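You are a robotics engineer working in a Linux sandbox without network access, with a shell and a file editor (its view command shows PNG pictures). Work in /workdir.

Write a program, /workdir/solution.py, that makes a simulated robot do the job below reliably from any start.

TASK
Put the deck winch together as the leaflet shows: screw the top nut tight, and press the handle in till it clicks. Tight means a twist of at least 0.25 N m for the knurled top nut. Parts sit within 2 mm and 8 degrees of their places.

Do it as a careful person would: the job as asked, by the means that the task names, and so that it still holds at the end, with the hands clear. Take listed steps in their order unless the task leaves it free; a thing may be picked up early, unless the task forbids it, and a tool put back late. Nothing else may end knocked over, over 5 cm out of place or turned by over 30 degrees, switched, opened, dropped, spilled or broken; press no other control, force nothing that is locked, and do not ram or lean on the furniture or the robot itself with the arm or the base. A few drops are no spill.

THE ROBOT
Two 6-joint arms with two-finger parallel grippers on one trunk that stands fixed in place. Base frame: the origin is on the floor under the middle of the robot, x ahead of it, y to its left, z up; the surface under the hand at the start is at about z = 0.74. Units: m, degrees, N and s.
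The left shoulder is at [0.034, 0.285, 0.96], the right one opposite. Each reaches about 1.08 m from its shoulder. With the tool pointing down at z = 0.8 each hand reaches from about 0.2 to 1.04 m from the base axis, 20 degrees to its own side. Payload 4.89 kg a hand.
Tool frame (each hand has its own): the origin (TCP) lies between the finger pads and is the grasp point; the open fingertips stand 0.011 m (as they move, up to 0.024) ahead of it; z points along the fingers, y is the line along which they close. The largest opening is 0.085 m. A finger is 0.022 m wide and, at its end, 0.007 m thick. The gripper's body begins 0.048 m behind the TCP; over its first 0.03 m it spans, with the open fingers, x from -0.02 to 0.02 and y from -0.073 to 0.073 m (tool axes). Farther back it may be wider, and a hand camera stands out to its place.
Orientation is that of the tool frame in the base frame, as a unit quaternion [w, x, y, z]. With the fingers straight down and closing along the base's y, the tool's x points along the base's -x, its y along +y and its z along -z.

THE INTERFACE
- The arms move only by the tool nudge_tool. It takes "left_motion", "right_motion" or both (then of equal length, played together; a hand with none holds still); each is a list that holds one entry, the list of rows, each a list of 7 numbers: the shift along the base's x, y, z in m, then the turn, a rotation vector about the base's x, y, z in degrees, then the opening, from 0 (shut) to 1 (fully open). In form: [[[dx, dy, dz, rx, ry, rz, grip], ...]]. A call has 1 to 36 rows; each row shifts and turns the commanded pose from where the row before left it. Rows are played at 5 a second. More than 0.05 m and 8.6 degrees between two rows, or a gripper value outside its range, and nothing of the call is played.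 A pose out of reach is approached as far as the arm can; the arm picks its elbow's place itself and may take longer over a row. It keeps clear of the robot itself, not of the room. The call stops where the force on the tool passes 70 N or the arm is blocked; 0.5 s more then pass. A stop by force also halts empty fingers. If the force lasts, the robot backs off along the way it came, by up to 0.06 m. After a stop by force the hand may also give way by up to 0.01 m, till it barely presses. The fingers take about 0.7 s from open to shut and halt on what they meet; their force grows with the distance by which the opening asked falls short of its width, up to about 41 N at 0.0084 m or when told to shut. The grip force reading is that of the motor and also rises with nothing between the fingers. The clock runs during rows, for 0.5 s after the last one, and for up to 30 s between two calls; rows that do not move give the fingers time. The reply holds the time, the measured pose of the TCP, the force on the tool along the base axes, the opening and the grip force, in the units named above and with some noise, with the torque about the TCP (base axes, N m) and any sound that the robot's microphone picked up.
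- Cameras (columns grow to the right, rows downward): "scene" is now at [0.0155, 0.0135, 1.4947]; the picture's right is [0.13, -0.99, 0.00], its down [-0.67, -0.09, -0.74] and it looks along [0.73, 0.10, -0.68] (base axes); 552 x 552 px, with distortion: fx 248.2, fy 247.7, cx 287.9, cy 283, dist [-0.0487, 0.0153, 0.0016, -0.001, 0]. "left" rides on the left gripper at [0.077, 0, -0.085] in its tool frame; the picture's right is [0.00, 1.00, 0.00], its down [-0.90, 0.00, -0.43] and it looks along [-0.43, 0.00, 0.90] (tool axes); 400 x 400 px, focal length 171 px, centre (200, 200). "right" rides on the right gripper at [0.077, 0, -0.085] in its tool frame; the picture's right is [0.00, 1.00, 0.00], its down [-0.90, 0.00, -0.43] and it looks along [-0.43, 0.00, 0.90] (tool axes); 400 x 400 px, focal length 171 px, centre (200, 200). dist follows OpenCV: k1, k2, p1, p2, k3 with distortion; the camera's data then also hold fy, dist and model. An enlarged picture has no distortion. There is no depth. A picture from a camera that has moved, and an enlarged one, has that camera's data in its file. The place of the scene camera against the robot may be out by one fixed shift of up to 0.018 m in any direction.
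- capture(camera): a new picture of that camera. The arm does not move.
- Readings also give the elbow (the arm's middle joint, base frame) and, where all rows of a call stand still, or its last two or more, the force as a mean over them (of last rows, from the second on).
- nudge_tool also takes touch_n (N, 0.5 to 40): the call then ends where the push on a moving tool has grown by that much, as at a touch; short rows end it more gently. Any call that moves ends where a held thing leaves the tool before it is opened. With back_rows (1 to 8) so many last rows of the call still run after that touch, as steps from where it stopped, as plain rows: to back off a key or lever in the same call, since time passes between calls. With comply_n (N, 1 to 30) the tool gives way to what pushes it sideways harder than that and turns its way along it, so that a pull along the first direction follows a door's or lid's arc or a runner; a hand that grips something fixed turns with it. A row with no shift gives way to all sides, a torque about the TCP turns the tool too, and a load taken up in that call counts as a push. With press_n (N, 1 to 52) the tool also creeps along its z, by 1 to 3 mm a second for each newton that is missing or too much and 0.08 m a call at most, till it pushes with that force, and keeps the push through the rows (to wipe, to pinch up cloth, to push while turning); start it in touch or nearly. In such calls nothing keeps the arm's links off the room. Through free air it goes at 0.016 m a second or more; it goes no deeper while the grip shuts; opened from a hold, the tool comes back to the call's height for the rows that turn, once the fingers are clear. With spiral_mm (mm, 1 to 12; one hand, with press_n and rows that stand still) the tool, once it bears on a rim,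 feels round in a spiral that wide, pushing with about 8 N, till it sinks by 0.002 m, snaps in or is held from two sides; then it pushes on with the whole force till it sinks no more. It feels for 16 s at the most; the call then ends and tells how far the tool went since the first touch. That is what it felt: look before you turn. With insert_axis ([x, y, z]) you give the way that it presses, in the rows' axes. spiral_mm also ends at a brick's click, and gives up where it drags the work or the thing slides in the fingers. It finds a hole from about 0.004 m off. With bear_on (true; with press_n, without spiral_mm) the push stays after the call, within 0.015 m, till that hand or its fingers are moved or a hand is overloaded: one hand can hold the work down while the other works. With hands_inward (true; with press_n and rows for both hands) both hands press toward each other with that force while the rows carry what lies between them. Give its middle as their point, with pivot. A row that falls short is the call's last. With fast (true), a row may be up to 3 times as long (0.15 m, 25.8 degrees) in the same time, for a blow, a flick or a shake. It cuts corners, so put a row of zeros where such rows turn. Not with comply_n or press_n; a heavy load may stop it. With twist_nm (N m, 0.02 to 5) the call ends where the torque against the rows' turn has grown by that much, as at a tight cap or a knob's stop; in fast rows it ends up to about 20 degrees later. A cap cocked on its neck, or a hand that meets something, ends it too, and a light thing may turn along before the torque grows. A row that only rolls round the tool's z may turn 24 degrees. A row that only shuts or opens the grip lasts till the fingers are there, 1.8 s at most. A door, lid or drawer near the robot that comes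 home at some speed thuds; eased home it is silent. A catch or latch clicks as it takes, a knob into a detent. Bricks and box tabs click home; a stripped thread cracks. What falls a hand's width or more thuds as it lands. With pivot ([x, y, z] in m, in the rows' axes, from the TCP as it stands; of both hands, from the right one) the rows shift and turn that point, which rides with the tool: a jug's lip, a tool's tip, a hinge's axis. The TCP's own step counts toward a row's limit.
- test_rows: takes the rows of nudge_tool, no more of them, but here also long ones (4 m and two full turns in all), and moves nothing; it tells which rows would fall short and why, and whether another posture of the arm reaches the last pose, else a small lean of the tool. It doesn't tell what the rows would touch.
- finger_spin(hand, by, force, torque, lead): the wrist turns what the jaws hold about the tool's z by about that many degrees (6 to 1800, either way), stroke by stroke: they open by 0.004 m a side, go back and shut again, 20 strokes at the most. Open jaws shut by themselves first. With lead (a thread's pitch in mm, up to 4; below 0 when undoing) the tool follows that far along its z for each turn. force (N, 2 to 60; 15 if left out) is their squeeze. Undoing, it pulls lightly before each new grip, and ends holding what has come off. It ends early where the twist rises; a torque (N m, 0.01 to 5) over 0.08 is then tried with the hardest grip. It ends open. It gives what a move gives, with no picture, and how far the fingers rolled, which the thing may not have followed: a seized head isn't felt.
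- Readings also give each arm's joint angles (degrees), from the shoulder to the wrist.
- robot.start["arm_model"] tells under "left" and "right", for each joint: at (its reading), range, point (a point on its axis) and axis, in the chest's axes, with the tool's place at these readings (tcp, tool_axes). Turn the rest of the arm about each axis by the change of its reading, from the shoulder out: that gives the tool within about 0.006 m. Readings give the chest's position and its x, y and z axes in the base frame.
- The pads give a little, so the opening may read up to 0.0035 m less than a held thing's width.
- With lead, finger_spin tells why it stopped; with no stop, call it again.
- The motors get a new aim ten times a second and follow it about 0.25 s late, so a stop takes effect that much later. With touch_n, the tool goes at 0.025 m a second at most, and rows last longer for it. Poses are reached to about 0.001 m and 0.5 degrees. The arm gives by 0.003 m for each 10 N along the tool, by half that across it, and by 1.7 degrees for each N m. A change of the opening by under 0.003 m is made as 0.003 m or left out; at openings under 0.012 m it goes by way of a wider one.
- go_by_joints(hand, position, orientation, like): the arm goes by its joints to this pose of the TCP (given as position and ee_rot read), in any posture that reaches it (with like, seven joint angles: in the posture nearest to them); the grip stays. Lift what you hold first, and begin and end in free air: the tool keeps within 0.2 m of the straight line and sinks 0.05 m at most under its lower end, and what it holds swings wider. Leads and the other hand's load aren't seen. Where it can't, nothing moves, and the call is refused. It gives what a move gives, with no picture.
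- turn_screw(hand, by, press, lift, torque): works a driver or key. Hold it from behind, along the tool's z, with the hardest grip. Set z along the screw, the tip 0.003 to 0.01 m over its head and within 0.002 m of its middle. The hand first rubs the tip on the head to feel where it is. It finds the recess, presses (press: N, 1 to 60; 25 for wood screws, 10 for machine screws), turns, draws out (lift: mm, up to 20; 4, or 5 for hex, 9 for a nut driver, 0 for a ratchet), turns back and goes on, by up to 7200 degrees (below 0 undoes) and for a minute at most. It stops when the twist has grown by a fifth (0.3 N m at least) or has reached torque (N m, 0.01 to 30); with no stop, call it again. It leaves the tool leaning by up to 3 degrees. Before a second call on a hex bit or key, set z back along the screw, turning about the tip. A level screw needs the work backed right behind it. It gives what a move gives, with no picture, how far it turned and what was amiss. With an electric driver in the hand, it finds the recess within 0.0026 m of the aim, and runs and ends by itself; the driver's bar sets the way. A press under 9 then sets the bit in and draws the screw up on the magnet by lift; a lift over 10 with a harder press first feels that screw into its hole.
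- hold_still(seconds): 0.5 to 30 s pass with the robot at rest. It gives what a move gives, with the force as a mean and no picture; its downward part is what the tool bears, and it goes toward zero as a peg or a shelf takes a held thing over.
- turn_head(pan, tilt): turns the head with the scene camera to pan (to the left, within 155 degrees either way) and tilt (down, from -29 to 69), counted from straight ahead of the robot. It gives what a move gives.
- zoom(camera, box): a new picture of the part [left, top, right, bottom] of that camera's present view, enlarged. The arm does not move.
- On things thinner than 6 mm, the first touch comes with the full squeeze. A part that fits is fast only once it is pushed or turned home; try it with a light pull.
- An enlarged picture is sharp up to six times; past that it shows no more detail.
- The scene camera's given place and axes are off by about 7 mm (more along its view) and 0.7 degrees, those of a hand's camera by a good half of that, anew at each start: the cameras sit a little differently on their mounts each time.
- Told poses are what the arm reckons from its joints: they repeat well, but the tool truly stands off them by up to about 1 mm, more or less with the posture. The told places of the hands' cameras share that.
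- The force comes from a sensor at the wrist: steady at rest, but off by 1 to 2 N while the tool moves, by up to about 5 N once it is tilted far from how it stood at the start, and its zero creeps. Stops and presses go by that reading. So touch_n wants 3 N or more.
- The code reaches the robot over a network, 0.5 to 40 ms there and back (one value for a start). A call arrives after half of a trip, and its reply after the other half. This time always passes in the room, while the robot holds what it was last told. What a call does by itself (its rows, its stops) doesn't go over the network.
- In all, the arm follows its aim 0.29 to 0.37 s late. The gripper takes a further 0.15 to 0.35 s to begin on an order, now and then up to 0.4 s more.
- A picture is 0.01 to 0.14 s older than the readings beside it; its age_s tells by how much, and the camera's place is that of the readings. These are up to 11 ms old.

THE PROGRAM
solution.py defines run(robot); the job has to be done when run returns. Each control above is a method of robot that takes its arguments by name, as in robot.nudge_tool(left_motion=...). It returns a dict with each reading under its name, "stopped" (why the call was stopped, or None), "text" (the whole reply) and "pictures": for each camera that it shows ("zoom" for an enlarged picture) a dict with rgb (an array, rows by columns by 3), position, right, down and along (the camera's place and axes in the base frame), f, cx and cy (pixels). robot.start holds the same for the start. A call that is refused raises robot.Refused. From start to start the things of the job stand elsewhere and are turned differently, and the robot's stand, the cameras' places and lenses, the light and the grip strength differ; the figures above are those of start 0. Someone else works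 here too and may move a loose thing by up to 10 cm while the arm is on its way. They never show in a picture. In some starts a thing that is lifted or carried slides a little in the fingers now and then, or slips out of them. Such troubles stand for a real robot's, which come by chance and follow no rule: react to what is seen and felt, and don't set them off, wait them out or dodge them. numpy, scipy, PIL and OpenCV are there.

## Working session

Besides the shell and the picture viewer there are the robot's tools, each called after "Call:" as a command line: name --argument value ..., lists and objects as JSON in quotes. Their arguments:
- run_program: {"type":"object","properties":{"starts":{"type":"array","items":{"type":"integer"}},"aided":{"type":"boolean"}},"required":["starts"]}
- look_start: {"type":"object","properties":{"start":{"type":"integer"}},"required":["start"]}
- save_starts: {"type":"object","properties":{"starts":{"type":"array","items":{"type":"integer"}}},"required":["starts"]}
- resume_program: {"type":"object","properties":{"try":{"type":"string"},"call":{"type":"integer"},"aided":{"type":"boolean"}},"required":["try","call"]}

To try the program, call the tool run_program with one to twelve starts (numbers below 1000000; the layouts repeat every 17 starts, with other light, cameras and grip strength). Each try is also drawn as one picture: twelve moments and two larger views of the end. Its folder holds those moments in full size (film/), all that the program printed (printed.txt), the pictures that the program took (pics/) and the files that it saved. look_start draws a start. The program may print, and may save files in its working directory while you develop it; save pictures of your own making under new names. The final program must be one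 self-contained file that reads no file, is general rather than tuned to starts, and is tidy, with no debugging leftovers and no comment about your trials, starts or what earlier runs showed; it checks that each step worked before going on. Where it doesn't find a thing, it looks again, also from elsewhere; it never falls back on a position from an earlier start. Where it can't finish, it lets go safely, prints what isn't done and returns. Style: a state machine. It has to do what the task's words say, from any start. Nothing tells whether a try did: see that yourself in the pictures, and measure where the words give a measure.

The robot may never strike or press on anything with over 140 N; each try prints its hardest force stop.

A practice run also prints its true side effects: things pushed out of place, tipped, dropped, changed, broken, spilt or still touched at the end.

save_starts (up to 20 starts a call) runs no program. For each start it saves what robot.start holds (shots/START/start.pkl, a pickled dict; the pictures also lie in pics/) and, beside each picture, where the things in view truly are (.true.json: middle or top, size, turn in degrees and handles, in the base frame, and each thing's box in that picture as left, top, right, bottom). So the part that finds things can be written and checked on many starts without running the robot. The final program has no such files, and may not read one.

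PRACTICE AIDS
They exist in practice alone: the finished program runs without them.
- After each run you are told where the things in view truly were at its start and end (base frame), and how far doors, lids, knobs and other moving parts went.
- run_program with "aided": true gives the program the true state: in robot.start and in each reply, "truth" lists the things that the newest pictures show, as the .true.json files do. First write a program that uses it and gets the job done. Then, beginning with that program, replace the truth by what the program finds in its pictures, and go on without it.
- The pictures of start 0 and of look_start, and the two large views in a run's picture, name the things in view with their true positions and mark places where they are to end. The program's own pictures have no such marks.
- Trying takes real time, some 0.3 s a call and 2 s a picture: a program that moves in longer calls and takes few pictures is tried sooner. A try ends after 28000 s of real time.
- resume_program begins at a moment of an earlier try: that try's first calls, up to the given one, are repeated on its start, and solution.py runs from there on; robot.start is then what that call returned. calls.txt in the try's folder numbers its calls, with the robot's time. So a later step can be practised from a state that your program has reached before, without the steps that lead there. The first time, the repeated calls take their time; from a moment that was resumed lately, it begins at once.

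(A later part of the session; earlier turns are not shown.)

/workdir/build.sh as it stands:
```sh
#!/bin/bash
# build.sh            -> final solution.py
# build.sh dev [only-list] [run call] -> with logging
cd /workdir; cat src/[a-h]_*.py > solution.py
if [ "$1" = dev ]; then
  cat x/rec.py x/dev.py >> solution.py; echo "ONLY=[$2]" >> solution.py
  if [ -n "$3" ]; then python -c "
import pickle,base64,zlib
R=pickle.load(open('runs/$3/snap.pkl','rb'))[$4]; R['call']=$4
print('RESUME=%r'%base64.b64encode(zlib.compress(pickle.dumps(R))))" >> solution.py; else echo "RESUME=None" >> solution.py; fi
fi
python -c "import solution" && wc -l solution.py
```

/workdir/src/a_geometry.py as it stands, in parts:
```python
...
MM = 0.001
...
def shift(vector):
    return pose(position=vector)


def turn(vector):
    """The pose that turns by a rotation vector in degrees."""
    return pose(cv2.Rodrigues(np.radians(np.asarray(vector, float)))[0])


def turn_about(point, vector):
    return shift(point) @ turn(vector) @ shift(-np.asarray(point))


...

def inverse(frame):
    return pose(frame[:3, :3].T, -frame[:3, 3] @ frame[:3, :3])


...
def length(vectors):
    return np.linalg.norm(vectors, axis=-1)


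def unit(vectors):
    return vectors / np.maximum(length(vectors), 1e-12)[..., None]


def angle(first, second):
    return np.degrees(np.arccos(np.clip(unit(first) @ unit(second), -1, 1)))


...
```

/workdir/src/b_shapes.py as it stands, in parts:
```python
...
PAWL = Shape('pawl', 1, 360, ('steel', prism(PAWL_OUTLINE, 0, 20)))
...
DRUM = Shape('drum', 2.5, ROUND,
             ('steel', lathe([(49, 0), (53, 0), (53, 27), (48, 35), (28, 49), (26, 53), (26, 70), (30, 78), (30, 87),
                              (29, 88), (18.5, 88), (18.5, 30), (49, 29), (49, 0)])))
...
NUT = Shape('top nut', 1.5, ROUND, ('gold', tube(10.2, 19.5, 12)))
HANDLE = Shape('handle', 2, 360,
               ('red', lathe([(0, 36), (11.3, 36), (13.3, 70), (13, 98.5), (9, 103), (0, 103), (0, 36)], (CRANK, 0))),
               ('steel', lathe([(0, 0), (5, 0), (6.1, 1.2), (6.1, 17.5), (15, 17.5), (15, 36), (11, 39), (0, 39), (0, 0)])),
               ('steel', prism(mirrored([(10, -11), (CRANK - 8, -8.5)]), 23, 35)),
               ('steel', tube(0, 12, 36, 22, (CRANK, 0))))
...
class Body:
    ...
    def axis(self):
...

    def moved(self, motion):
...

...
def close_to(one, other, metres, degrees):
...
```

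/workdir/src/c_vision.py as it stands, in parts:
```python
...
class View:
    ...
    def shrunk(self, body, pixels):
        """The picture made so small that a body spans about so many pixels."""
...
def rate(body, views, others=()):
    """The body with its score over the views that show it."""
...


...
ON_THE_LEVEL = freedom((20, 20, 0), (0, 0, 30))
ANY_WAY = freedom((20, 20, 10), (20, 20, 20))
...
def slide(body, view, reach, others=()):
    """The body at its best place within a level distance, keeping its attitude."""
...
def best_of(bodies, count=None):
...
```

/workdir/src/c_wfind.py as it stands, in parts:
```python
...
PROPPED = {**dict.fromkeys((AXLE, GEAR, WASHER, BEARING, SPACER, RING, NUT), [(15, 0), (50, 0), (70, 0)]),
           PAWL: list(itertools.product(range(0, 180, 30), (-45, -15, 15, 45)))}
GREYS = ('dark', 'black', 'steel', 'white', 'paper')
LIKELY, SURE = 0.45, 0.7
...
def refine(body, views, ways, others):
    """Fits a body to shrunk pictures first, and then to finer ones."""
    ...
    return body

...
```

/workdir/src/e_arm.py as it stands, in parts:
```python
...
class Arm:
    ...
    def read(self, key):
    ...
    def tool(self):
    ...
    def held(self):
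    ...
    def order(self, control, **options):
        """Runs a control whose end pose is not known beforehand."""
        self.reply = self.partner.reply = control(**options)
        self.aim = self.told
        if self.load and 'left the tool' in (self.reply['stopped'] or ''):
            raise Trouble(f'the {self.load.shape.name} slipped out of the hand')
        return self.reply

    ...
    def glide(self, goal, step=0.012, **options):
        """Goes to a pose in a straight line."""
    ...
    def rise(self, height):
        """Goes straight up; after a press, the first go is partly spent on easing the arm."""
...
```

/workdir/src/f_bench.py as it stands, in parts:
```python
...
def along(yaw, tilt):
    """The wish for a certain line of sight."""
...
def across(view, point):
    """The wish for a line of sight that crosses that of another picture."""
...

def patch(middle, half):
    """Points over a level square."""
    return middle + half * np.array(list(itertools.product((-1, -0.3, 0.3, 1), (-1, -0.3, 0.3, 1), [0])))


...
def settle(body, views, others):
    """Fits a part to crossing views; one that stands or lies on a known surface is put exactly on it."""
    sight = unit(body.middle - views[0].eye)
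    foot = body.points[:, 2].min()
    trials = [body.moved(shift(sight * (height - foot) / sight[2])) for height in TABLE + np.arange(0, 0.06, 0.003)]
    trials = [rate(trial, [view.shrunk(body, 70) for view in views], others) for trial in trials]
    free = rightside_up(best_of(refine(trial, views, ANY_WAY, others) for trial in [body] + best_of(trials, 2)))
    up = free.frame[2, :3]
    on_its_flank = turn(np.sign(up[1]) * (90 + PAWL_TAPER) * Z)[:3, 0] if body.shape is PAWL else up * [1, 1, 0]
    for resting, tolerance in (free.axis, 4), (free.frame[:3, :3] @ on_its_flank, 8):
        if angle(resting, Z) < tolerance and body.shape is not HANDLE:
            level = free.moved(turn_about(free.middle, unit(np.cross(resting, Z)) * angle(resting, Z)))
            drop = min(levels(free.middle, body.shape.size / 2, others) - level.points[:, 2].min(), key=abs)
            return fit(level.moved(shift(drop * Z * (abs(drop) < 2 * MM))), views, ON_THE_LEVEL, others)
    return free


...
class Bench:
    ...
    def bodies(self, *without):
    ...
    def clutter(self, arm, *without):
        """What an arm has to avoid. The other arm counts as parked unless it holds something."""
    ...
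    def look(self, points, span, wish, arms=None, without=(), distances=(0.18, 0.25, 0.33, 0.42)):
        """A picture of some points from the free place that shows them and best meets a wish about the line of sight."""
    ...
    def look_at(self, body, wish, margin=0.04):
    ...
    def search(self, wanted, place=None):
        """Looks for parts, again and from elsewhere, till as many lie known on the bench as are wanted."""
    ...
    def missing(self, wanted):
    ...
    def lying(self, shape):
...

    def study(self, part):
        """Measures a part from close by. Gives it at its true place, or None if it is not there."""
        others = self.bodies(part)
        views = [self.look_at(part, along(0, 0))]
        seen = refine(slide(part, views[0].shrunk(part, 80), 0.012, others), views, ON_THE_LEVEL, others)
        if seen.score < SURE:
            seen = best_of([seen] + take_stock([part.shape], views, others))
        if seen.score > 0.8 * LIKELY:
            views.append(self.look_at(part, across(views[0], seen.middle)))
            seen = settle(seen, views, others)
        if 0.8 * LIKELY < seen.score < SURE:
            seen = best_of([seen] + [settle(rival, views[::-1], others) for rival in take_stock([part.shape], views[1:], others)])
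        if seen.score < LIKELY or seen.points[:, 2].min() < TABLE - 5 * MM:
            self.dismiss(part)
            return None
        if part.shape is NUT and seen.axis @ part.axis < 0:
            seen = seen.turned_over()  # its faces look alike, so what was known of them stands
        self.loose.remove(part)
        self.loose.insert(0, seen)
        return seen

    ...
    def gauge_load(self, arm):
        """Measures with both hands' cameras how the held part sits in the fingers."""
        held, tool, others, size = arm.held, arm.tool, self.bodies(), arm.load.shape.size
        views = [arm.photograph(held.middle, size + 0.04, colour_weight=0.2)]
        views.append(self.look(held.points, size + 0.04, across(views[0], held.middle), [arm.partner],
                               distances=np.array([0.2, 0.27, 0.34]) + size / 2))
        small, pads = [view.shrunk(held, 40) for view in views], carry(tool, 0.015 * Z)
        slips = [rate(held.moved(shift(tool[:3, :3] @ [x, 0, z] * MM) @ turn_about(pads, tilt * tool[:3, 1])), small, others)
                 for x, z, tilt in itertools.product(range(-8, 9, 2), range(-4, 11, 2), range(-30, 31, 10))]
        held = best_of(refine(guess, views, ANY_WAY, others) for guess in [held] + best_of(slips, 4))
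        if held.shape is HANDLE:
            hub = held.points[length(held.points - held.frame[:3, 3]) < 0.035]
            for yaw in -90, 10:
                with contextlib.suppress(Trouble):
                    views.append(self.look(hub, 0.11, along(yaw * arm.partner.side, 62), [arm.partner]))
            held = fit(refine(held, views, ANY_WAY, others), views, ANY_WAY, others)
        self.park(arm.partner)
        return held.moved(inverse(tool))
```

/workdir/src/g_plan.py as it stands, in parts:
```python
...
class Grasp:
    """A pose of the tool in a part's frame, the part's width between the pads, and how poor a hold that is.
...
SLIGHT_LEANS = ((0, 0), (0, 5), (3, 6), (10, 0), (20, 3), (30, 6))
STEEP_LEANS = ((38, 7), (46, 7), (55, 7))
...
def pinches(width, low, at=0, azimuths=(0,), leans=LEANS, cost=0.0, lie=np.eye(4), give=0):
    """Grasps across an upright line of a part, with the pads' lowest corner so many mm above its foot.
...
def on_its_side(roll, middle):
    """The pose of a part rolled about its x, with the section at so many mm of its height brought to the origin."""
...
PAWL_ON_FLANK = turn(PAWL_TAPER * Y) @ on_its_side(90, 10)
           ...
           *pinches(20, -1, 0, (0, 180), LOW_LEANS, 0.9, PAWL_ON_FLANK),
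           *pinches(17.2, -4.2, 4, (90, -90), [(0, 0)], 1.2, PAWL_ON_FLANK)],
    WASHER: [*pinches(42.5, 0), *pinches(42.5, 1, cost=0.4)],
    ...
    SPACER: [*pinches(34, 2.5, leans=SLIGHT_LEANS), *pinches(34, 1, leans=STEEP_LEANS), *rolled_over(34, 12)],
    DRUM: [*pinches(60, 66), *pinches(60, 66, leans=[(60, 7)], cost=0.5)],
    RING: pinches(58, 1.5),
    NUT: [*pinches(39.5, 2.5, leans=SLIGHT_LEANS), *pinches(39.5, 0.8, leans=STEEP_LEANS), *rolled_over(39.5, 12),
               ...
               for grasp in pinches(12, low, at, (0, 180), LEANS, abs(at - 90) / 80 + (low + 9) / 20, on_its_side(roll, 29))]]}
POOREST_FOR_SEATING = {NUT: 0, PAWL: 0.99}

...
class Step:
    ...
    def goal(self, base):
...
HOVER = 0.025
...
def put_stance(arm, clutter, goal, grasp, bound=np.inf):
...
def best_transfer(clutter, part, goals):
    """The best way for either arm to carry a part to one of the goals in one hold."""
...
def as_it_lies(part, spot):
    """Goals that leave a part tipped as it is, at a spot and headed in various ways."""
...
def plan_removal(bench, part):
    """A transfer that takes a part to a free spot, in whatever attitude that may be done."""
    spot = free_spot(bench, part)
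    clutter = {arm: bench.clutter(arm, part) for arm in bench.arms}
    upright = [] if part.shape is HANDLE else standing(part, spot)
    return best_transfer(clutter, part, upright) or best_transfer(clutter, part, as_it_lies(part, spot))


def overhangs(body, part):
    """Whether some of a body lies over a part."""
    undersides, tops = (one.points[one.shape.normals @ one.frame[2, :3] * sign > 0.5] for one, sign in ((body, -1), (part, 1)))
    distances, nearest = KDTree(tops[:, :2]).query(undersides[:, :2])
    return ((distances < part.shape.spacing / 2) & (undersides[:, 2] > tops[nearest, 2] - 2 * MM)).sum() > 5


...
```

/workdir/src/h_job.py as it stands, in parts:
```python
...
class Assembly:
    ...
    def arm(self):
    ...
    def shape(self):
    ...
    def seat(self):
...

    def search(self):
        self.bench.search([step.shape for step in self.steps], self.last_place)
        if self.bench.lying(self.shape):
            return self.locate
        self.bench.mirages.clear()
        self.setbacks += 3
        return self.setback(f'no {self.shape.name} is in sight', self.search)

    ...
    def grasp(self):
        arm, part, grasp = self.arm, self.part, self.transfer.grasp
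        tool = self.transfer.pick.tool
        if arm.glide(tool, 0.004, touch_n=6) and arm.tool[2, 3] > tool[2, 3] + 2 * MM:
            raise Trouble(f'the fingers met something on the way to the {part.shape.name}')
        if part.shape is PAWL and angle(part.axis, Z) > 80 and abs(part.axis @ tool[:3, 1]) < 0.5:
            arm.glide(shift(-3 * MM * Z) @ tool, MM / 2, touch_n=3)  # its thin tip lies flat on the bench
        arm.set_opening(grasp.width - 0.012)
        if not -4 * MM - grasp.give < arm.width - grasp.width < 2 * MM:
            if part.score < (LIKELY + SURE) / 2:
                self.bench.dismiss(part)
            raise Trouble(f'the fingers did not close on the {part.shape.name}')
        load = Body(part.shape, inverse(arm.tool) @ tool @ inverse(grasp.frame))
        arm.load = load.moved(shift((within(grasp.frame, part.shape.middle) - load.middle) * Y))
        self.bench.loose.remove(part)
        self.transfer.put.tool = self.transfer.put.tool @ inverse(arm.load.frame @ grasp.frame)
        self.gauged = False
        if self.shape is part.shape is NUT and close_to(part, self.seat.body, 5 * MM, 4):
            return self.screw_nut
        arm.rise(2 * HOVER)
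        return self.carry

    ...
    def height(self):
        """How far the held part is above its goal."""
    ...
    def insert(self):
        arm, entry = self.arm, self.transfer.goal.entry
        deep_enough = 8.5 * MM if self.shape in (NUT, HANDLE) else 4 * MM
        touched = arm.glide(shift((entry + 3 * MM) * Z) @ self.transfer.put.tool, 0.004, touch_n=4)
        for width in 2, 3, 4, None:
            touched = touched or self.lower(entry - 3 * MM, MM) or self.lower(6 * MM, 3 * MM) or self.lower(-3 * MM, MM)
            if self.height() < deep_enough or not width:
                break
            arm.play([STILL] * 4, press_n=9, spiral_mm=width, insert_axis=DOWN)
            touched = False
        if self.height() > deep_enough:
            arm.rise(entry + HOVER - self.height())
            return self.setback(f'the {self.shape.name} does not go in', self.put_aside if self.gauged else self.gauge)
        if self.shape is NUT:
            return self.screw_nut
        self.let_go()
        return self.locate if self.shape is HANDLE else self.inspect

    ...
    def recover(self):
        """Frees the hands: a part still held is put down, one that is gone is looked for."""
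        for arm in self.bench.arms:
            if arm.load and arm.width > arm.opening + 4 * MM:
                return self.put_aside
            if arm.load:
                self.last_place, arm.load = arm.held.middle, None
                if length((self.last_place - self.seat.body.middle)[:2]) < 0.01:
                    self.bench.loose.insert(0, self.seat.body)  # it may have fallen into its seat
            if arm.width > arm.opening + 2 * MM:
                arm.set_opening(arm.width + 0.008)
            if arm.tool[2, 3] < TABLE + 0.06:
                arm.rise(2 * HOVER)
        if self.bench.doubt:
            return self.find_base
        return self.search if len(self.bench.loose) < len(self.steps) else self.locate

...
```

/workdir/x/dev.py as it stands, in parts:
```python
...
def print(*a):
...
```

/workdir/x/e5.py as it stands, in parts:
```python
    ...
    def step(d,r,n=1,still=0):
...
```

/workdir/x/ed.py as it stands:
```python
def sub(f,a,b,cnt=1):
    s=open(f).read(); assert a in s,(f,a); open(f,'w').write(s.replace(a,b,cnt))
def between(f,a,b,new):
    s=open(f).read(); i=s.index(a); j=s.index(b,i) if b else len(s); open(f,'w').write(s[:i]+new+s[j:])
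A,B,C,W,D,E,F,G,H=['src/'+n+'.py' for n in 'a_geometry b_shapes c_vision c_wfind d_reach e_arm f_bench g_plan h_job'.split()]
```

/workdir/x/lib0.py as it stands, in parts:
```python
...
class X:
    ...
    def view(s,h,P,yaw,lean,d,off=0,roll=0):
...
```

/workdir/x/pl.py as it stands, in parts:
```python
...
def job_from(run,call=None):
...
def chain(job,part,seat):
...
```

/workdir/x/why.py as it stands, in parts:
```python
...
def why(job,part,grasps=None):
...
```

```bash
cd /workdir && grep -n "" runs/018_start20/log.txt | grep -A45 "CHAOS thrust" | cut -c1-210 | sed -n 1,70p; echo; grep -n "DROP" runs/01[3-8]*/log.txt | cut -c1-200
```

```text
runs/013_start1/log.txt:31:   DROP 98 stopped in row 9 (left hand): the held t [0.7486, -0.0698, 0.9114] [0.4613, -0.4741, 1.1279] 0.0 0.0852
runs/013_start1/log.txt:136:   DROP 237 stopped in row 5 (right hand): the held  [0.4609, 0.4742, 1.128] [0.8879, -0.1711, 0.8187] 0.024 0.0
runs/013_start1/log.txt:226:   DROP 354 stopped in row 7 (right hand): the held  [0.461, 0.4739, 1.1275] [0.6251, -0.3832, 0.8738] 0.0412 0.0484
runs/013_start10/log.txt:46:   DROP 121 stopped in row 6 (right hand): the held  [0.4604, 0.4734, 1.1291] [0.6736, 0.0047, 0.826] 0.0851 0.0
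runs/013_start6/log.txt:147:   DROP 242 stopped in row 3 (left hand): the held t [0.8754, 0.3206, 0.7874] [0.4608, -0.4742, 1.1274] 0.0304 0.0244
runs/013_start6/log.txt:208:   DROP 318 stopped in row 6 (left hand): the held t [0.7028, 0.0541, 0.9103] [0.4611, -0.4737, 1.1274] 0.024 0.0432
runs/014_start0/log.txt:31:   DROP 98 stopped in row 11 (left hand): the held  [0.7872, 0.0594, 0.9031] [0.4614, -0.4735, 1.128] 0.0 0.0853
runs/014_start0/log.txt:69:   DROP 146 stopped in row 17 (left hand): the held  [0.5862, -0.0329, 0.8521] [0.4614, -0.4734, 1.1281] 0.0275 0.0853
runs/014_start0/log.txt:313:   DROP 469 stopped in row 30 (right hand): the held [0.4612, 0.4728, 1.1276] [0.5548, -0.02, 0.8004] 0.058 0.0
runs/014_start0/log.txt:325:   DROP 484 stopped in row 9 (right hand): the held  [0.4613, 0.4728, 1.1276] [0.4333, 0.0039, 1.0308] 0.058 0.0145
runs/014_start0/log.txt:346:   DROP 514 stopped in row 6 (left hand): the held t [0.4869, -0.0686, 0.8162] [0.4613, -0.4733, 1.1285] 0.0145 0.0145
runs/014_start11/log.txt:31:   DROP 98 stopped in row 15 (left hand): the held  [0.7875, 0.0235, 0.9091] [0.4608, -0.4733, 1.1279] 0.0 0.0851
runs/014_start12/log.txt:95:   DROP 175 stopped in row 20 (right hand): the held [0.4611, 0.4737, 1.1286] [0.6062, 0.0021, 0.9715] 0.0353 0.0065
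runs/014_start16/log.txt:95:   DROP 175 stopped in row 6 (right hand): the held  [0.4616, 0.4735, 1.1285] [0.6649, -0.1333, 0.9567] 0.0354 0.0061
runs/014_start16/log.txt:193:   DROP 300 stopped in row 12 (left hand): the held  [0.6895, -0.1499, 0.9271] [0.4614, -0.4742, 1.1286] 0.0245 0.0415
runs/015_start12/log.txt:64:   DROP 142 stopped in row 8 (left hand): the held t [0.6261, 0.0903, 0.8145] [0.4611, -0.4745, 1.1283] 0.0164 0.0177
runs/015_start12/log.txt:95:   DROP 183 stopped in row 5 (right hand): the held  [0.4621, 0.4738, 1.1283] [0.5667, 0.1037, 0.9599] 0.0164 0.0161
runs/015_start12/log.txt:169:   DROP 277 stopped in row 4 (left hand): the held t [0.58, -0.1372, 0.87] [0.4616, -0.4749, 1.129] 0.0236 0.0245
runs/015_start12/log.txt:212:   DROP 333 stopped in row 7 (left hand): the held t [0.561, -0.1447, 0.8186] [0.4612, -0.4749, 1.1281] 0.0236 0.0412
runs/015_start16/log.txt:142:   DROP 242 stopped in row 7 (right hand): the held  [0.4619, 0.4733, 1.1272] [0.8359, -0.0977, 0.8244] 0.0503 0.0245
runs/015_start16/log.txt:186:   DROP 297 stopped in row 6 (right hand): the held  [0.4623, 0.4733, 1.1271] [0.837, -0.1022, 0.817] 0.0428 0.0235
runs/015_start16/log.txt:197:   DROP 311 stopped in row 7 (right hand): the held  [0.4624, 0.4733, 1.1271] [0.8417, -0.1055, 0.8183] 0.0428 0.0235
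runs/015_start8/log.txt:141:   DROP 238 stopped in row 4 (left hand): the held t [0.683, 0.0573, 0.8212] [0.4613, -0.4729, 1.1272] 0.024 0.0244
runs/017_start18/log.txt:49:   DROP 129 stopped in row 15 (right hand): the held [0.4618, 0.4742, 1.1285] [0.7439, -0.0323, 0.9422] 0.0172 0.0
runs/017_start19/log.txt:49:   DROP 125 stopped in row 10 (left hand): the held  [0.7339, 0.1639, 0.8481] [0.461, -0.4738, 1.1277] 0.0 0.0853
runs/017_start23/log.txt:120:   DROP 226 stopped in row 3 (right hand): the held  [0.4617, 0.4745, 1.1277] [0.6384, 0.1594, 0.7788] 0.0204 0.0148
runs/017_start26/log.txt:99:   DROP 206 stopped in row 13 (left hand): the held  [0.8295, 0.3121, 0.8448] [0.4614, -0.4737, 1.1277] 0.0164 0.0172
runs/017_start26/log.txt:322:   DROP 798 stopped in row 22 (right hand): the held [0.4606, 0.4737, 1.128] [0.6172, -0.0361, 0.8032] 0.0412 0.0235
runs/017_start26/log.txt:334:   DROP 814 stopped in row 8 (left hand): the held t [0.6868, -0.0221, 0.9368] [0.4613, -0.4741, 1.1279] 0.0244 0.0235
runs/017_start31/log.txt:90:   DROP 180 stopped in row 5 (right hand): the held  [0.4613, 0.474, 1.128] [0.6559, 0.0163, 0.8111] 0.0353 0.0164
runs/018_start20/log.txt:90:   DROP 177 stopped in row 7 (left hand): the held t [0.7409, 0.3176, 0.8278] [0.4614, -0.474, 1.1284] 0.0164 0.0172
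runs/018_start20/log.txt:155:   DROP 257 stopped in row 4 (left hand): the held t [0.7321, 0.0513, 0.8755] [0.4614, -0.4736, 1.1287] 0.0324 0.0172
runs/018_start22/log.txt:122:   DROP 228 stopped in row 18 (left hand): the held  [0.803, 0.0136, 0.8559] [0.4611, -0.4732, 1.1272] 0.0159 0.0244
runs/018_start22/log.txt:308:   DROP 654 stopped in row 19 (left hand): the held  [0.7285, -0.0321, 0.8642] [0.4614, -0.4735, 1.1278] 0.0481 0.0432
runs/018_start27/log.txt:106:   DROP 207 stopped in row 10 (right hand): the held [0.4611, 0.474, 1.1281] [0.6785, 0.0443, 0.8654] 0.0243 0.0065
runs/018_start28/log.txt:63:   DROP 145 stopped in row 7 (left hand): the held t [0.7936, 0.3375, 0.8164] [0.4608, -0.4737, 1.1277] 0.0164 0.0852
runs/018_start28/log.txt:134:   DROP 240 stopped in row 14 (right hand): the held [0.4606, 0.4737, 1.1277] [0.59, -0.0393, 0.829] 0.0356 0.0048
runs/018_start30/log.txt:47:   DROP 128 stopped in row 5 (right hand): the held  [0.4619, 0.4735, 1.1286] [0.4435, 0.0868, 0.823] 0.0163 0.0
runs/018_start30/log.txt:58:   DROP 142 stopped in row 6 (right hand): the held  [0.4619, 0.4735, 1.1286] [0.4435, 0.0874, 0.8262] 0.0163 0.0
runs/018_start30/log.txt:144:   DROP 261 stopped in row 4 (left hand): the held t [0.8352, -0.0531, 0.814] [0.4605, -0.4734, 1.1283] 0.0051 0.0355
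runs/018_start30/log.txt:248:   DROP 407 stopped in row 4 (right hand): the held  [0.4613, 0.4739, 1.1284] [0.7472, -0.1508, 0.8285] 0.0496 0.0243
```

```bash
cd /workdir && sed -n 150,215p runs/018_start20/log.txt | cut -c1-200
```

```text
   252 touch_=4 [ 0.28  0.23 86.14  0.03  0.05 -0.13] F [ 2.5 -0.7  0.3] M [ 0.08  0.27 -0.1 ] w 42.8 48.9 
   253 touch_=4 [ 0.37  0.23 81.04  0.14  0.01 -0.1 ] F [ 2.1 -0.7  0.5] M [ 0.1   0.22 -0.07] w 42.8 48.8 
   254 touch_=4 [-2.85 -2.77 62.04 -0.3   0.54 -0.51] F [-6.  -8.1  2.7] M [-0.12  0.54 -0.18] w 31.6 5.9 ['stopped in row 9 (left hand): TOUCH']
   255 press_=9 spiral=2 [-3.35 -2.77 60.64  0.32 -0.71 -1.37] F [ 3.3 -0.4  1.4] M [ 0.03  0.22 -0.09] w 32.0 18.6 ['the left tool went since the first touch: [-0.0006, 0.0, -0.0013]', 'stopped in ro
   256 touch_=4 [-3.45 -2.77 60.74  0.32 -0.71 -1.37] F [ 2.7 -0.7  1.4] M [ 0.05  0.22 -0.08] w 32.0 18.3 ['stopped in row 3 (left hand): TOUCH']
   DROP 257 stopped in row 4 (left hand): the held t [0.7321, 0.0513, 0.8755] [0.4614, -0.4736, 1.1287] 0.0324 0.0172
Setback: the thrust washer slipped out of the hand.
[257 t682 r658 c81] recover thrust washer
[257 t682 r658 c81] locate thrust washer
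   study None err [  0.1  -0.4 -56.5] tt 9
Setback: the thrust washer is not where it was seen.
[261 t694 r671 c85] search thrust washer
   study None err [  5.    0.3 -23.7] tt 9
Setback: no thrust washer is in sight.
[357 t920 r877 c120] search thrust washer
   study None err [  4.7   0.4 -36.2] tt 9
   study None err [ 19.   16.4 -82.5] tt 9
Setback: no thrust washer is in sight.
[459 t1167 r1098 c159] search thrust washer
   study None err [  4.7  -0.2 -25.7] tt 9
   study None err [-10.6 -11.2 -71. ] tt 9
   study None err [ 15.9  24.2 -82.5] tt 9
Setback: no thrust washer is in sight.
[565 t1420 r1330 c206] search thrust washer
   study None err [  5.7   0.5 -26.4] tt 9
   study None err [ 17.3  20.3 -82.5] tt 9
Setback: no thrust washer is in sight.
[669 t1668 r1532 c245] finish thrust washer
Not done: thrust washer, roller bearing, bearing spacer, roller bearing, drum, top ring, top nut, handle
```

```bash
cd /workdir && sed -n 300,330p runs/018_start22/log.txt | cut -c1-200; echo ......; grep -n "gauge\|CHAOS\|Setback" runs/018_start27/log.txt | head -40 | cut -c1-200
```

```text
   sits True 0.81 [ 0.    0.   -0.43 -0.37  0.1   4.25] err [0.2 0.1 0. ] tt 0
The roller bearing is in place.
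[641 t1877 r1808 c404] locate drum
   study drum 0.83 [ 686.8 -214.1  784. ] yaw 52 tilt 0 err [-0.2 -0.1  0. ] tt 0
[645 t1885 r1814 c405] approach drum
   plan left pick lean 0 put lean 0 w 60.0 cost 0.00 0.12 0.00 goal 0.0 
[650 t1902 r1823 c406] grasp drum
   651 touch_=6 [-0.25 -0.27  0.99 -0.19  0.23 -0.22] F [-0.7 -1.1  0.5] M [ 0.1  -0.09  0.  ] w 76.0 0.0 
   DROP 654 stopped in row 19 (left hand): the held  [0.7285, -0.0321, 0.8642] [0.4614, -0.4735, 1.1278] 0.0481 0.0432
Setback: the drum slipped out of the hand.
[654 t1914 r1831 c406] recover drum
[654 t1914 r1831 c406] search drum
   known drum 0.74 [679.2 148.9 784.3] yaw 65 tilt 112 err [ 0.2 -0.1  0.3] tt 112
[664 t1947 r1851 c408] locate drum
   study drum 0.84 [679.3 148.8 784.2] yaw -27 tilt 111 err [ 0.3 -0.2  0.2] tt 112
[668 t1953 r1856 c410] make_room drum
Setback: no hand gets at the drum.
[668 t1953 r1856 c410] locate drum
   study drum 0.86 [679.3 148.7 784.3] yaw -28 tilt 111 err [ 0.3 -0.3  0.3] tt 112
[672 t1959 r1861 c411] make_room drum
Setback: no hand gets at the drum.
[672 t1959 r1861 c411] locate drum
   study drum 0.87 [679.3 148.7 784.2] yaw -28 tilt 111 err [ 0.3 -0.3  0.2] tt 112
[676 t1966 r1866 c413] make_room drum
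Setback: no hand gets at the drum.
[676 t1966 r1866 c413] locate drum
   study drum 0.84 [679.3 148.8 784.4] yaw -28 tilt 111 err [ 0.3 -0.2  0.4] tt 112
[680 t1973 r1871 c414] make_room drum
Setback: no hand gets at the drum.
[680 t1973 r1872 c414] locate drum
   study drum 0.84 [679.3 148.6 784.4] yaw -28 tilt 111 err [ 0.3 -0.4  0.4] tt 112
......
107:Setback: the pawl slipped out of the hand.
129:[327 t898 r873 c132] gauge pawl
130:   gauged 0.81 [-1.84 -0.04  5.79 -0.32  0.38  0.48] err [-2.6 -0.1 -3.2] tt 0
138:Setback: the pawl does not show in its seat.
142:Setback: no hand gets at the pawl.
146:Setback: no hand gets at the pawl.
150:Setback: no hand gets at the pawl.
154:Setback: no hand gets at the pawl.
158:Setback: no hand gets at the pawl.
162:Setback: no hand gets at the pawl.
166:Setback: no hand gets at the pawl.
170:Setback: no hand gets at the pawl.
174:Setback: no hand gets at the pawl.
178:Setback: no hand gets at the pawl.
182:Setback: no hand gets at the pawl.
186:Setback: no hand gets at the pawl.
```

```bash
cd /workdir && sed -n 100,142p runs/018_start27/log.txt | cut -c1-200; grep -c "" runs/018_start27/log.txt; grep -h "gauged\|load False" runs/01[3-8]*/log.txt | grep -v handle | cut -c1-150 | head -60
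```

```text
   study pawl 0.86 [619.2  64.  750. ] yaw 89 tilt 0 err [-0.8 -0.   0. ] tt 0
[199 t532 r533 c75] approach pawl
   plan right pick lean 0 put lean 0 w 17.6 cost 0.00 0.06 0.92 goal 0.0 
[203 t547 r543 c76] grasp pawl
   204 touch_=6 [-0.03 -0.02 -0.79  0.02 -0.05  0.05] F [-0.8 -0.3  0.2] M [ 0.04 -0.11  0.01] w 35.3 0.1 
[206 t555 r549 c76] carry pawl
   DROP 207 stopped in row 10 (right hand): the held [0.4611, 0.474, 1.1281] [0.6785, 0.0443, 0.8654] 0.0243 0.0065
Setback: the pawl slipped out of the hand.
[207 t558 r553 c76] recover pawl
[207 t558 r553 c76] search pawl
   study None err [273.2  11.3   2. ] tt 90
[298 t809 r790 c124] locate pawl
   study pawl 0.98 [ 989.7 -146.4  750. ] yaw -159 tilt 0 err [-0.3  0.6  0. ] tt 0
[302 t819 r806 c129] approach pawl
   plan right pick lean 30 put lean 30 w 17.0 cost 1.70 0.86 0.02 goal 2.0 pawl 0.00 [620.   64.2 750. ] yaw 90 tilt 0
[305 t833 r815 c129] grasp pawl
   306 touch_=6 [-0.39 -0.31  0.26 -0.13  0.23  0.25] F [-2.3 -0.9 -0.3] M [ 0.11 -0.32  0.18] w 33.4 0.1 
[308 t841 r822 c129] carry pawl
[310 t850 r832 c129] set_down pawl
   311 touch_=4 [ 0.3   0.01  5.73 -0.17 -0.04 -0.09] F [-1.7  0.1 -1.1] M [-0.06 -0.17  0.08] w 9.5 19.9 
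   312 touch_=4 [ 0.   -0.19  1.63 -0.17 -0.04 -0.09] F [-1.9  0.4 -0.9] M [-0.13 -0.16  0.11] w 9.5 20.0 ['stopped in row 8 (right hand): TOUCH']
[314 t857 r839 c129] locate pawl
   study pawl 0.89 [621.7  64.7 750. ] yaw 20 tilt 0 err [-0.3 -0.3  0. ] tt 0
[318 t867 r848 c131] approach pawl
   plan left pick lean 0 put lean 0 w 17.6 cost 0.00 0.10 1.07 goal 0.0 
[322 t882 r858 c131] grasp pawl
   323 touch_=6 [-0.11 -0.21  0.37 -0.04  0.17 -0.13] F [-0.1 -0.3  0.8] M [ 0.05 -0.04  0.02] w 33.4 0.0 
[325 t889 r864 c131] carry pawl
   load False 0.77 [ 1.38 -0.11  0.95 -0.04 -1.64  0.22] nominal err [-0.2  0.   1.9] tt 0
[327 t898 r873 c132] gauge pawl
   gauged 0.81 [-1.84 -0.04  5.79 -0.32  0.38  0.48] err [-2.6 -0.1 -3.2] tt 0
[332 t918 r896 c135] carry pawl
[333 t924 r903 c135] insert pawl
   334 touch_=4 [ 0.34  0.12 10.44 -0.27 -0.12  0.19] F [ 0.  -0.3  0.6] M [ 0.04 -0.02  0.01] w 17.5 40.7 
   335 touch_=4 [ 0.54  0.12  5.44 -0.27 -0.12  0.19] F [-0.1 -0.3  0.5] M [ 0.04 -0.04  0.  ] w 17.5 41.0 
   336 touch_=4 [ 0.64  0.32  3.34 -0.27 -0.12  0.19] F [ 0.2 -0.4  1.1] M [ 0.06 -0.02 -0.01] w 17.5 40.5 ['stopped in row 7 (left hand): TOUCH']
[338 t934 r912 c135] inspect pawl
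   sits False 0.22 [-0.    0.   -1.53 -0.71 -1.71 -1.37] err [ 5.8 -0.1 -1. ] tt 90
Setback: the pawl does not show in its seat.
[339 t934 r913 c135] locate pawl
   study pawl 0.77 [816.9 -54.1 775.6] yaw -102 tilt 90 err [-0.1 -0.1  0.6] tt 90
[343 t944 r937 c150] make_room pawl
Setback: no hand gets at the pawl.
188
   gauged 0.67 [ 0.15  0.14  0.86 -0.83  3.21 -0.11] err [0.6 0.6 0.9] tt 3
   load False 0.38 [-0.11  0.03 -0.09  0.57 -0.65 -0.39] nominal err [0.1 0.4 0.3] tt 0
   gauged 0.66 [-0.14 -0.26  0.09  2.37 -0.11 -8.7 ] err [-0.1  0.5 -0.2] tt 0
   gauged 0.63 [ 0.    0.06 -1.23  0.31 -0.21  0.45] err [-0.6  0.3  0.1] tt 0
   gauged 0.65 [-0.1   0.14 -0.66 -0.5   0.09 -0.29] err [1.2 0.4 0.6] tt 0
   gauged 0.63 [-0.2  -0.82 -0.93 -0.8  -0.19  0.37] err [0.8 0.3 0.7] tt 0
   load False 0.72 [-0.89  0.26 -0.59  0.47 -4.32 -0.3 ] nominal err [0.1 0.5 0.7] tt 0
   gauged 0.59 [-0.05  0.1   0.04 -4.51 -0.09 -5.1 ] err [-0.1  1.4 -0.2] tt 0
   gauged 0.68 [ 0.73  0.06 -1.41 -0.23  0.4  -0.07] err [0.3 1.1 0.8] tt 0
   gauged 0.71 [-2.09  0.14  2.49  2.56 -1.8   2.11] err [ 0.4  0.1 -0.1] tt 2
   gauged 0.76 [ 1.19 -0.06 -0.58  0.42 -1.9   0.56] err [ 1.1 -0.3 -0.3] tt 2
   load False 0.60 [-0.45 -0.62 -0.3   0.18 -4.5  -0.07] nominal err [ 1.4 -0.5  0.6] tt 0
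   gauged 0.58 [ 0.87  0.12 -0.53 -2.41 -0.03 -4.42] err [0.3 0.8 0.3] tt 0
   gauged 0.80 [ 0.66  0.2   0.7   0.5  -1.52  0.26] err [ 1.  -0.3 -0. ] tt 2
   gauged 0.62 [ 0.66  0.03 -0.56 -0.71  2.27 -3.34] err [-0.1 -0.1 -0.5] tt 0
   gauged 0.57 [ 0.15 -0.42  0.23 -0.19  1.06  1.14] err [-0.5 -0.6 -0.8] tt 0
   gauged 0.62 [ 0.55 -0.5  -0.86 -0.41  2.61 -1.5 ] err [-0.6 -0.5 -0.9] tt 0
   gauged 0.63 [ 0.18 -0.28 -0.03 -0.45  1.56 -5.4 ] err [-0.9  0.1 -0. ] tt 0
   gauged 0.65 [  1.77  -0.12  -1.86  -0.26   2.3  -10.01] err [-0.8  0.2  0.3] tt 0
   gauged 0.77 [ 0.5  -0.32  0.75  0.2  -1.45  0.22] err [ 0.7  0.2 -1.2] tt 1
   gauged 0.73 [-0.25  0.14 -0.32  0.18 -0.39  0.03] err [-0.3  1.5  0.5] tt 0
   gauged 0.62 [ 1.01  0.24 -3.32  0.81  0.46  1.21] err [-0.6  0.2 -0.5] tt 1
   gauged 0.64 [ 1.14 -0.04 -1.34 -0.17  1.09 -4.55] err [-1.1 -0.   0.5] tt 0
   gauged 0.64 [ 1.66 -0.06 -1.32  0.31  0.35 -4.17] err [-0.9 -0.9  0.5] tt 0
   gauged 0.68 [ 0.56  0.   -4.85 -0.06  0.32 -3.11] err [-0.3  0.5 -0.3] tt 0
   gauged 0.64 [ 1.39 -0.1  -1.87  0.42  0.85  2.95] err [-0.3 -1.1  0.8] tt 0
   gauged 0.68 [ 0.06  0.47 -2.03  0.15  0.05  0.27] err [-0.2 -0.   0.5] tt 0
   gauged 0.62 [-0.2   0.07  0.16 -0.31  2.01 -2.63] err [ 0.  -0.1 -1.2] tt 0
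   gauged 0.68 [ 0.17  0.17 -2.54 -1.02  1.29  8.66] err [-0.9 -0.3  0.2] tt 0
   gauged 0.64 [ 0.7   0.03 -1.41  0.3   1.14  0.14] err [-0.   0.1  0.1] tt 0
   gauged 0.68 [ 0.73  0.12 -1.17 -0.16  1.12  1.96] err [-0.1  0.4 -0.6] tt 0
   gauged 0.65 [-0.18  0.07 -1.94 -0.19 -1.66  3.93] err [-0.4  0.2 -0.2] tt 0
   gauged 0.68 [ 0.5  -0.46  1.05 -0.22  6.91  0.05] err [-0.1  0.3 -0. ] tt 7
   gauged 0.68 [-0.25 -0.03 -0.83 -0.74  2.44  0.67] err [ 0.1  0.9 -0.2] tt 3
   gauged 0.82 [ 0.95  0.47 -0.17  0.37 -0.88 -0.11] err [ 0.6 -0.  -0.1] tt 1
   gauged 0.64 [-0.48 -0.54 -0.82 -0.19  0.15 -0.19] err [0.4 1.  0.7] tt 0
   gauged 0.68 [ 1.61  0.11 -1.09  0.64 -4.31  0.45] err [-0.5  0.2  0.5] tt 4
   gauged 0.73 [ 0.56  0.05 -0.09  0.   -0.19  0.6 ] err [ 0.1 -0.1  0.1] tt 0
   load False 0.36 [ 0.39 -0.23  0.29 -0.07 -1.36 -0.56] nominal err [-0.3  0.  -0.2] tt 0
   gauged 0.78 [ 1.34 -0.28 -0.98  0.62 -1.16 -5.7 ] err [-0.6  0.5  0.8] tt 0
   gauged 0.68 [ 0.47 -0.11 -1.4   0.29  0.39  0.09] err [0.1 0.7 0.3] tt 1
   gauged 0.63 [ 0.47 -0.11 -0.89  0.01 -0.25 -0.01] err [-0.1 -0.3  0.7] tt 0
   gauged 0.69 [-0.11 -0.01  0.06 -0.1  -0.11 -0.33] err [ 0.1 -0.5  0.1] tt 0
   load False 0.92 [-0.39 -0.51 -0.26 -0.31 -4.21  0.4 ] nominal err [0.5 0.2 0.7] tt 0
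   gauged 0.61 [ 0.14  0.24 -0.22  0.32  0.6  -0.12] err [-0.1  0.4  0.1] tt 1
   gauged 0.72 [ 0.45 -0.01 -0.54 -0.05 -0.75 -0.16] err [0.1 0.1 0.7] tt 0
   load False 0.77 [ 1.38 -0.11  0.95 -0.04 -1.64  0.22] nominal err [-0.2  0.   1.9] tt 0
   gauged 0.81 [-1.84 -0.04  5.79 -0.32  0.38  0.48] err [-2.6 -0.1 -3.2] tt 0
   gauged 0.80 [ 0.81  0.01  0.83  0.3  -0.11  0.12] err [ 0.7  0.6 -1.1] tt 0
   gauged 0.71 [-0.15 -0.75  0.31 -0.8   6.54  1.24] err [ 0.5 -0.6  0.3] tt 7
```

```bash
cd /workdir && cp -r src keep/src018 && python - <<'E'
exec(open('x/ed.py').read())
# a lost load shows in the width of the grip, too
sub(E,"""        if self.load and 'left the tool' in (self.reply['stopped'] or ''):
""","""        if self.load and ('left the tool' in (self.reply['stopped'] or '') or self.width < self.opening + 2 * MM):
""")
# parts caught on the way down
sub(F,'''    def study(self, part):
        """Measures a part from close by. Gives it at its true place, or None if it is not there."""
        others = self.bodies(part)
        views = [self.look_at(part, along(0, 0))]
        seen = refine(slide(part, views[0].shrunk(part, 80), 0.012, others), views, ON_THE_LEVEL, others)
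''','''    def trace(self, seat):
        """Looks whether a part has fallen into its seat or has caught on the way there, and notes it if so."""
        stations = [seat.body.moved(shift(height * Z)) for height in np.arange(0, seat.entry + 3 * MM, 3 * MM)]
        points, others = np.concatenate([station.points for station in stations]), self.bodies()
        views = [self.look(points, seat.entry + seat.body.shape.size + 0.03, along(yaw, 40)) for yaw in (45, -45)]
        trials = [rate(station, [view.shrunk(station, 50) for view in views], others) for station in stations]
        seen = best_of(refine(trial, views, ANY_WAY, others) for trial in stations[:1] + best_of(trials, 5))
        if seen.score > LIKELY:
            self.loose.insert(0, seen)

    def study(self, part):
        """Measures a part from close by. Gives it at its true place, or None if it is not there."""
        others = self.bodies(part)
        views = [self.look_at(part, along(0, 0))]
        seen = refine(slide(part, views[0].shrunk(part, 80), 0.012, others), views, ON_THE_LEVEL, others)
''')
sub(F,'''        views.append(self.look(held.points, size + 0.04, across(views[0], held.middle), [arm.partner],
                               distances=np.array([0.2, 0.27, 0.34]) + size / 2))
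''','''        wish = across(views[0], held.middle) if held.shape is HANDLE else square_to(tool[:3, 1], held.middle - views[0].eye)
        views.append(self.look(held.points, size + 0.04, wish, [arm.partner], distances=np.array([0.2, 0.27, 0.34]) + size / 2))
''')
sub(F,'''def patch(middle, half):''','''def square_to(*directions):
    """The wish for a line of sight at right angles to some directions."""
    return lambda sight, tool: 2 * abs(unit(np.array(directions)) @ sight).sum()


def patch(middle, half):''')
sub(H,'''            if arm.load:
                self.last_place, arm.load = arm.held.middle, None
                if length((self.last_place - self.seat.body.middle)[:2]) < 0.01:
                    self.bench.loose.insert(0, self.seat.body)  # it may have fallen into its seat
''','''            if arm.load:
                self.last_place, arm.load = arm.held.middle, None
''')
sub(H,'''    def search(self):
        self.bench.search([step.shape for step in self.steps], self.last_place)
''','''    def search(self):
        wanted, place = [step.shape for step in self.steps], self.last_place
        if place is not None and length((place - self.seat.body.middle)[:2]) < 0.03 and self.shape in self.bench.missing(wanted):
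            self.bench.trace(self.seat)
        if self.bench.missing(wanted):
            self.bench.search(wanted, place)
''')
sub(H,'''        if self.shape is part.shape is NUT and close_to(part, self.seat.body, 5 * MM, 4):
            return self.screw_nut
        arm.rise(2 * HOVER)
''','''        if under_way(part, self.transfer.goal):
            self.transfer.put.tool = shift(self.seat.body.middle - part.middle) @ righting(part.axis, part.middle) @ arm.tool
            return self.insert
        arm.rise(2 * HOVER)
''')
sub(H,'''        touched = arm.glide(shift((entry + 3 * MM) * Z) @ self.transfer.put.tool, 0.004, touch_n=4)
''','''        touched = arm.glide(shift(min(entry + 3 * MM, self.height()) * Z) @ self.transfer.put.tool, 0.004, touch_n=4)
''')
sub(H,'''        arm.load = load
        put = put_stance(arm, self.bench.clutter(arm), self.transfer.goal, Grasp(inverse(load.frame), self.transfer.grasp.width))
        if not put:
''','''        slid, arm.load = load.shape is not HANDLE and not close_to(load, arm.load, 2.5 * MM, 8), load
        put = put_stance(arm, self.bench.clutter(arm), self.transfer.goal, Grasp(inverse(load.frame), self.transfer.grasp.width))
        if slid or not put:
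''')
sub(A,'''def inverse(frame):''','''def righting(direction, point):
    """The least turn about a point that makes a direction point up."""
    return turn_about(point, unit(np.cross(direction, Z)) * angle(direction, Z))


def inverse(frame):''')
sub(F,"free.moved(turn_about(free.middle, unit(np.cross(resting, Z)) * angle(resting, Z)))","free.moved(righting(resting, free.middle))")
sub(G,'''def overhangs(body, part):''','''def under_way(part, goal):
    """Whether a round part is already on its shaft or in its hole, so that it only has to go on down."""
    return (goal.entry and part.shape.period < 360 and angle(part.axis, Z) < 20
            and length((part.middle - goal.body.middle)[:2]) < part.shape.size / 12)


def overhangs(body, part):''')
sub(G,'''    DRUM: [*pinches(60, 66), *pinches(60, 66, leans=[(60, 7)], cost=0.5)],
''','''    DRUM: [*pinches(60, 66, leans=SLIGHT_LEANS), *pinches(60, 66, leans=STEEP_LEANS[:2], cost=0.2),
           *[grasp for width, low, lean in ((59.8, 47.7, 46), (58.6, 48, 55), (56.2, 49, 62))
             for grasp in pinches(width + 2, low, leans=[(lean, 7)], give=3)],
           *pinches(56.5, -10, leans=[(0, 0)], cost=0.5, lie=turn(90 * Z) @ on_its_side(90, 61.5), give=3)],
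''')
sub(G,"*pinches(17.2, -4.2, 4, (90, -90), [(0, 0)], 1.2, PAWL_ON_FLANK)],","*pinches(17.2, -4.2, 4, (90, -90), [(0, 0), (0, 7.5), (20, 7.5)], 1.2, PAWL_ON_FLANK)],")
sub(W,"PAWL: list(itertools.product(range(0, 180, 30), (-45, -15, 15, 45)))}","PAWL: [*itertools.product(range(0, 180, 30), (-45, -15, 15, 45)), (90, -75), (90, -90)]}")
E
./build.sh && cat x/lv.py x/dv.py | cut -c1-220 && cat > /tmp/t.py <<'E'
exec(open('/workdir/x/pl.py').read()); exec(open('/workdir/x/why.py').read())
job=job_from('018_start22',668); p=job.bench.lying(DRUM)[0]; print((p.middle-job.bench.base.frame[:3,3]).round(3),p.axis.round(2)); why(job,p); print(chain(job,p,job.seat))
job=job_from('018_start27',343); p=job.bench.lying(PAWL)[0]; print((p.middle-job.bench.base.frame[:3,3]).round(3),p.frame[:3,:3].round(2)); why(job,p); print(chain(job,p,job.seat))
E
python /tmp/t.py
```

```text
1886 solution.py
exec(open('/workdir/x/dv.py').read())
import re
SH={s.name:s for s in list(NAMES.values())+[BASE]}
def lview(l):
    rgb=l['rgb'] if l['rgb'].ndim==3 else cv2.imdecode(l['rgb'],1)
    v=View(rgb,l['f'],l['c'],l['frame'],l['screens']); v.bench_tint=l['tint']; return v,[Body(SH[n],f,s) for n,f,s in l['bodies']]
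if __name__=='__main__':
    L=pickle.load(open(f'runs/{sys.argv[1]}/log.pkl','rb'))
    I=[i for i,l in enumerate(L) if re.search(sys.argv[2],l['tag'])]
    if len(sys.argv)>5: I=[i for i in I if int(sys.argv[5])<=i<int(sys.argv[6])]
    ims=[]
    for i in I:
        v,B=lview(L[i]); k=int(sys.argv[4])/v.width
        ims.append(draw(v,B[:1],k,others=B,text=f"{i} {L[i]['tag']} "+(f"{B[0].score:.2f}" if B else '')))
    mont(ims,'v/a.png',int(sys.argv[3]))
import sys,pickle,glob,time
sys.path[:0]=['.','x']
t0=time.time()
for f in sorted(glob.glob('src/[a-y]_*.py')): exec(compile(open(f).read(),f,'exec'))
from mont import mont
np.set_printoptions(precision=3,suppress=True,linewidth=170)
NAMES={'gear axle':AXLE,'winch gear':GEAR,'winch pawl':PAWL,'thrust washer':WASHER,'roller bearing':BEARING,'bearing spacer':SPACER,'winch drum':DRUM,'top ring':RING,'knurled top nut':NUT,'winch handle':HANDLE,'winch par
def tbody(t):
    s=NAMES[t['name']]; return Body(s,shift(t['centre'])@turn(t['yaw']*Z)@shift(-s.middle))
def draw(view,bodies,k=2,others=None,col=(0,255,0),text=''):
    im=cv2.resize(view.rgb[:,:,::-1],None,fx=k,fy=k,interpolation=cv2.INTER_CUBIC)
    for b in bodies:
        o=Outline(b,view,[c for c in (bodies if others is None else others) if c is not b],int(np.clip(b.shape.size*view.pixels_per_metre(b.middle)*k*.8,60,900)))
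        for p in o.pixels: cv2.circle(im,tuple(np.round(((p+.5)*k-.5)*4).astype(int)),3,col,-1,cv2.LINE_AA,2)
    cv2.putText(im,text,(3,14),0,.45,(0,255,255),1)
    return im
[-0.161  0.099  0.044] [ 0.83 -0.43 -0.36]
left {'limits': 24, 'hand': 2, 'arm': 1, 'ok': 9, 'floor': 1} [(30.0, 56.5, 49, 153, 0.5), (30.0, 56.5, 36, 153, 0.5), (30.0, 56.5, 26, 153, 0.5), (27.3, 56.5, 21, 153, 0.5), (23.1, 56.5, 26, 153, 0.5), (18.7, 56.5, 36, 153, 0.5)]
right {'limits': 27, 'arm': 4, 'hand': 1, 'ok': 5} [(30.0, 56.5, 49, 153, 0.5), (30.0, 56.5, 36, 153, 0.5), (30.0, 56.5, 26, 153, 0.5), (27.3, 56.5, 21, 153, 0.5), (12.1, 58.2, 57, 172, 1.27), (-15.9, 58.2, 57, -8, 1.27)]
right pick 57 put 62 w 58.2 cost 1.27 0.43 0.33 goal 0.0 0s SEAT
[ 0.027 -0.004  0.036] [[-0.21  0.06  0.98]
 [-0.94  0.28 -0.21]
 [-0.28 -0.96  0.  ]]
left {'hand': 41, 'limits': 86, 'floor': 2, 'ok': 1} [(0.8, 17.2, 0, 168, 1.45), (-4.1, 20.0, 35, 78, 1.68), (-4.1, 20.0, 35, -102, 1.68), (-4.6, 17.2, 0, 168, 1.2), (-5.1, 20.0, 35, 78, 1.08), (-5.1, 20.0, 35, -102, 1.08)]
right {'hand': 58, 'limits': 69, 'floor': 1, 'ok': 2} [(0.8, 17.2, 0, 168, 1.45), (0.8, 17.2, 0, -12, 1.45), (-4.6, 17.2, 0, 168, 1.2), (-4.6, 17.2, 0, -12, 1.2), (-4.8, 17.0, 52, -167, 2.15), (-6.5, 20.0, 20, 78, 1.37)]
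NONE 14s
```

```bash
cd /workdir && grep -n "def trace\|def under_way\|def square_to\|def righting" src/*.py; grep -h -A1 "approach drum" runs/01[3-8]*/log.txt | grep plan | awk '{print $5,$8}' | sort | uniq -c
```

```text
src/a_geometry.py:51:def righting(direction, point):
src/f_bench.py:43:def square_to(*directions):
src/f_bench.py:263:    def trace(self, seat):
src/g_plan.py:238:def under_way(part, goal):
     28 0 0
      2 10 10
```

```bash
cd /workdir && python - <<'E'
exec(open('x/ed.py').read())
sub(G,"*pinches(60, 66, leans=SLIGHT_LEANS), *pinches(60, 66, leans=STEEP_LEANS[:2], cost=0.2),\n","*pinches(60, 66, leans=SLIGHT_LEANS),\n")
sub(G,"POOREST_FOR_SEATING = {NUT: 0, PAWL: 0.99}","POOREST_FOR_SEATING = {NUT: 0, PAWL: 0.99, DRUM: 0.75}")
sub(G,"best_transfer(clutter, part, as_it_lies(part, spot))\n\n\ndef under_way","best_transfer(clutter, part, as_it_lies(part, spot + 3 * MM * Z))\n\n\ndef under_way")
E
python /tmp/t.py | cut -c1-200; (timeout 500 python x/mc.py 0 16 10L > /tmp/a.txt &  timeout 500 python x/mc.py 0 30 5L > /tmp/b.txt; wait); cat /tmp/a.txt /tmp/b.txt | cut -c1-200
```

```text
[-0.161  0.099  0.044] [ 0.83 -0.43 -0.36]
left {'limits': 22, 'hand': 2, 'arm': 1, 'ok': 9, 'floor': 1} [(30.0, 56.5, 49, 153, 0.5), (30.0, 56.5, 36, 153, 0.5), (30.0, 56.5, 26, 153, 0.5), (27.3, 56.5, 21, 153, 0.5), (23.1, 56.5, 26, 153, 0.5
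right {'limits': 25, 'arm': 4, 'hand': 1, 'ok': 5} [(30.0, 56.5, 49, 153, 0.5), (30.0, 56.5, 36, 153, 0.5), (30.0, 56.5, 26, 153, 0.5), (27.3, 56.5, 21, 153, 0.5), (12.1, 58.2, 57, 172, 1.27), (-15.9,
right pick 57 put 62 w 58.2 cost 1.27 0.43 0.57 goal 1.0 0s | left pick 0 put 0 w 60.0 cost 0.00 0.01 0.00 goal 0.0 0s SEAT
[ 0.027 -0.004  0.036] [[-0.21  0.06  0.98]
 [-0.94  0.28 -0.21]
 [-0.28 -0.96  0.  ]]
left {'hand': 41, 'limits': 86, 'floor': 2, 'ok': 1} [(0.8, 17.2, 0, 168, 1.45), (-4.1, 20.0, 35, 78, 1.68), (-4.1, 20.0, 35, -102, 1.68), (-4.6, 17.2, 0, 168, 1.2), (-5.1, 20.0, 35, 78, 1.08), (-5.1,
right {'hand': 58, 'limits': 69, 'floor': 1, 'ok': 2} [(0.8, 17.2, 0, 168, 1.45), (0.8, 17.2, 0, -12, 1.45), (-4.6, 17.2, 0, 168, 1.2), (-4.6, 17.2, 0, -12, 1.2), (-4.8, 17.0, 52, -167, 2.15), (-6.5, 
NONE 16s
10L drum bad 0 of 16 hops {2: 13, 3: 3}
   5L 26 start11 [30. 21. 28.] axis -133 None NONE 13s
5L pawl bad 1 of 30 hops {3: 19, 2: 10}
```

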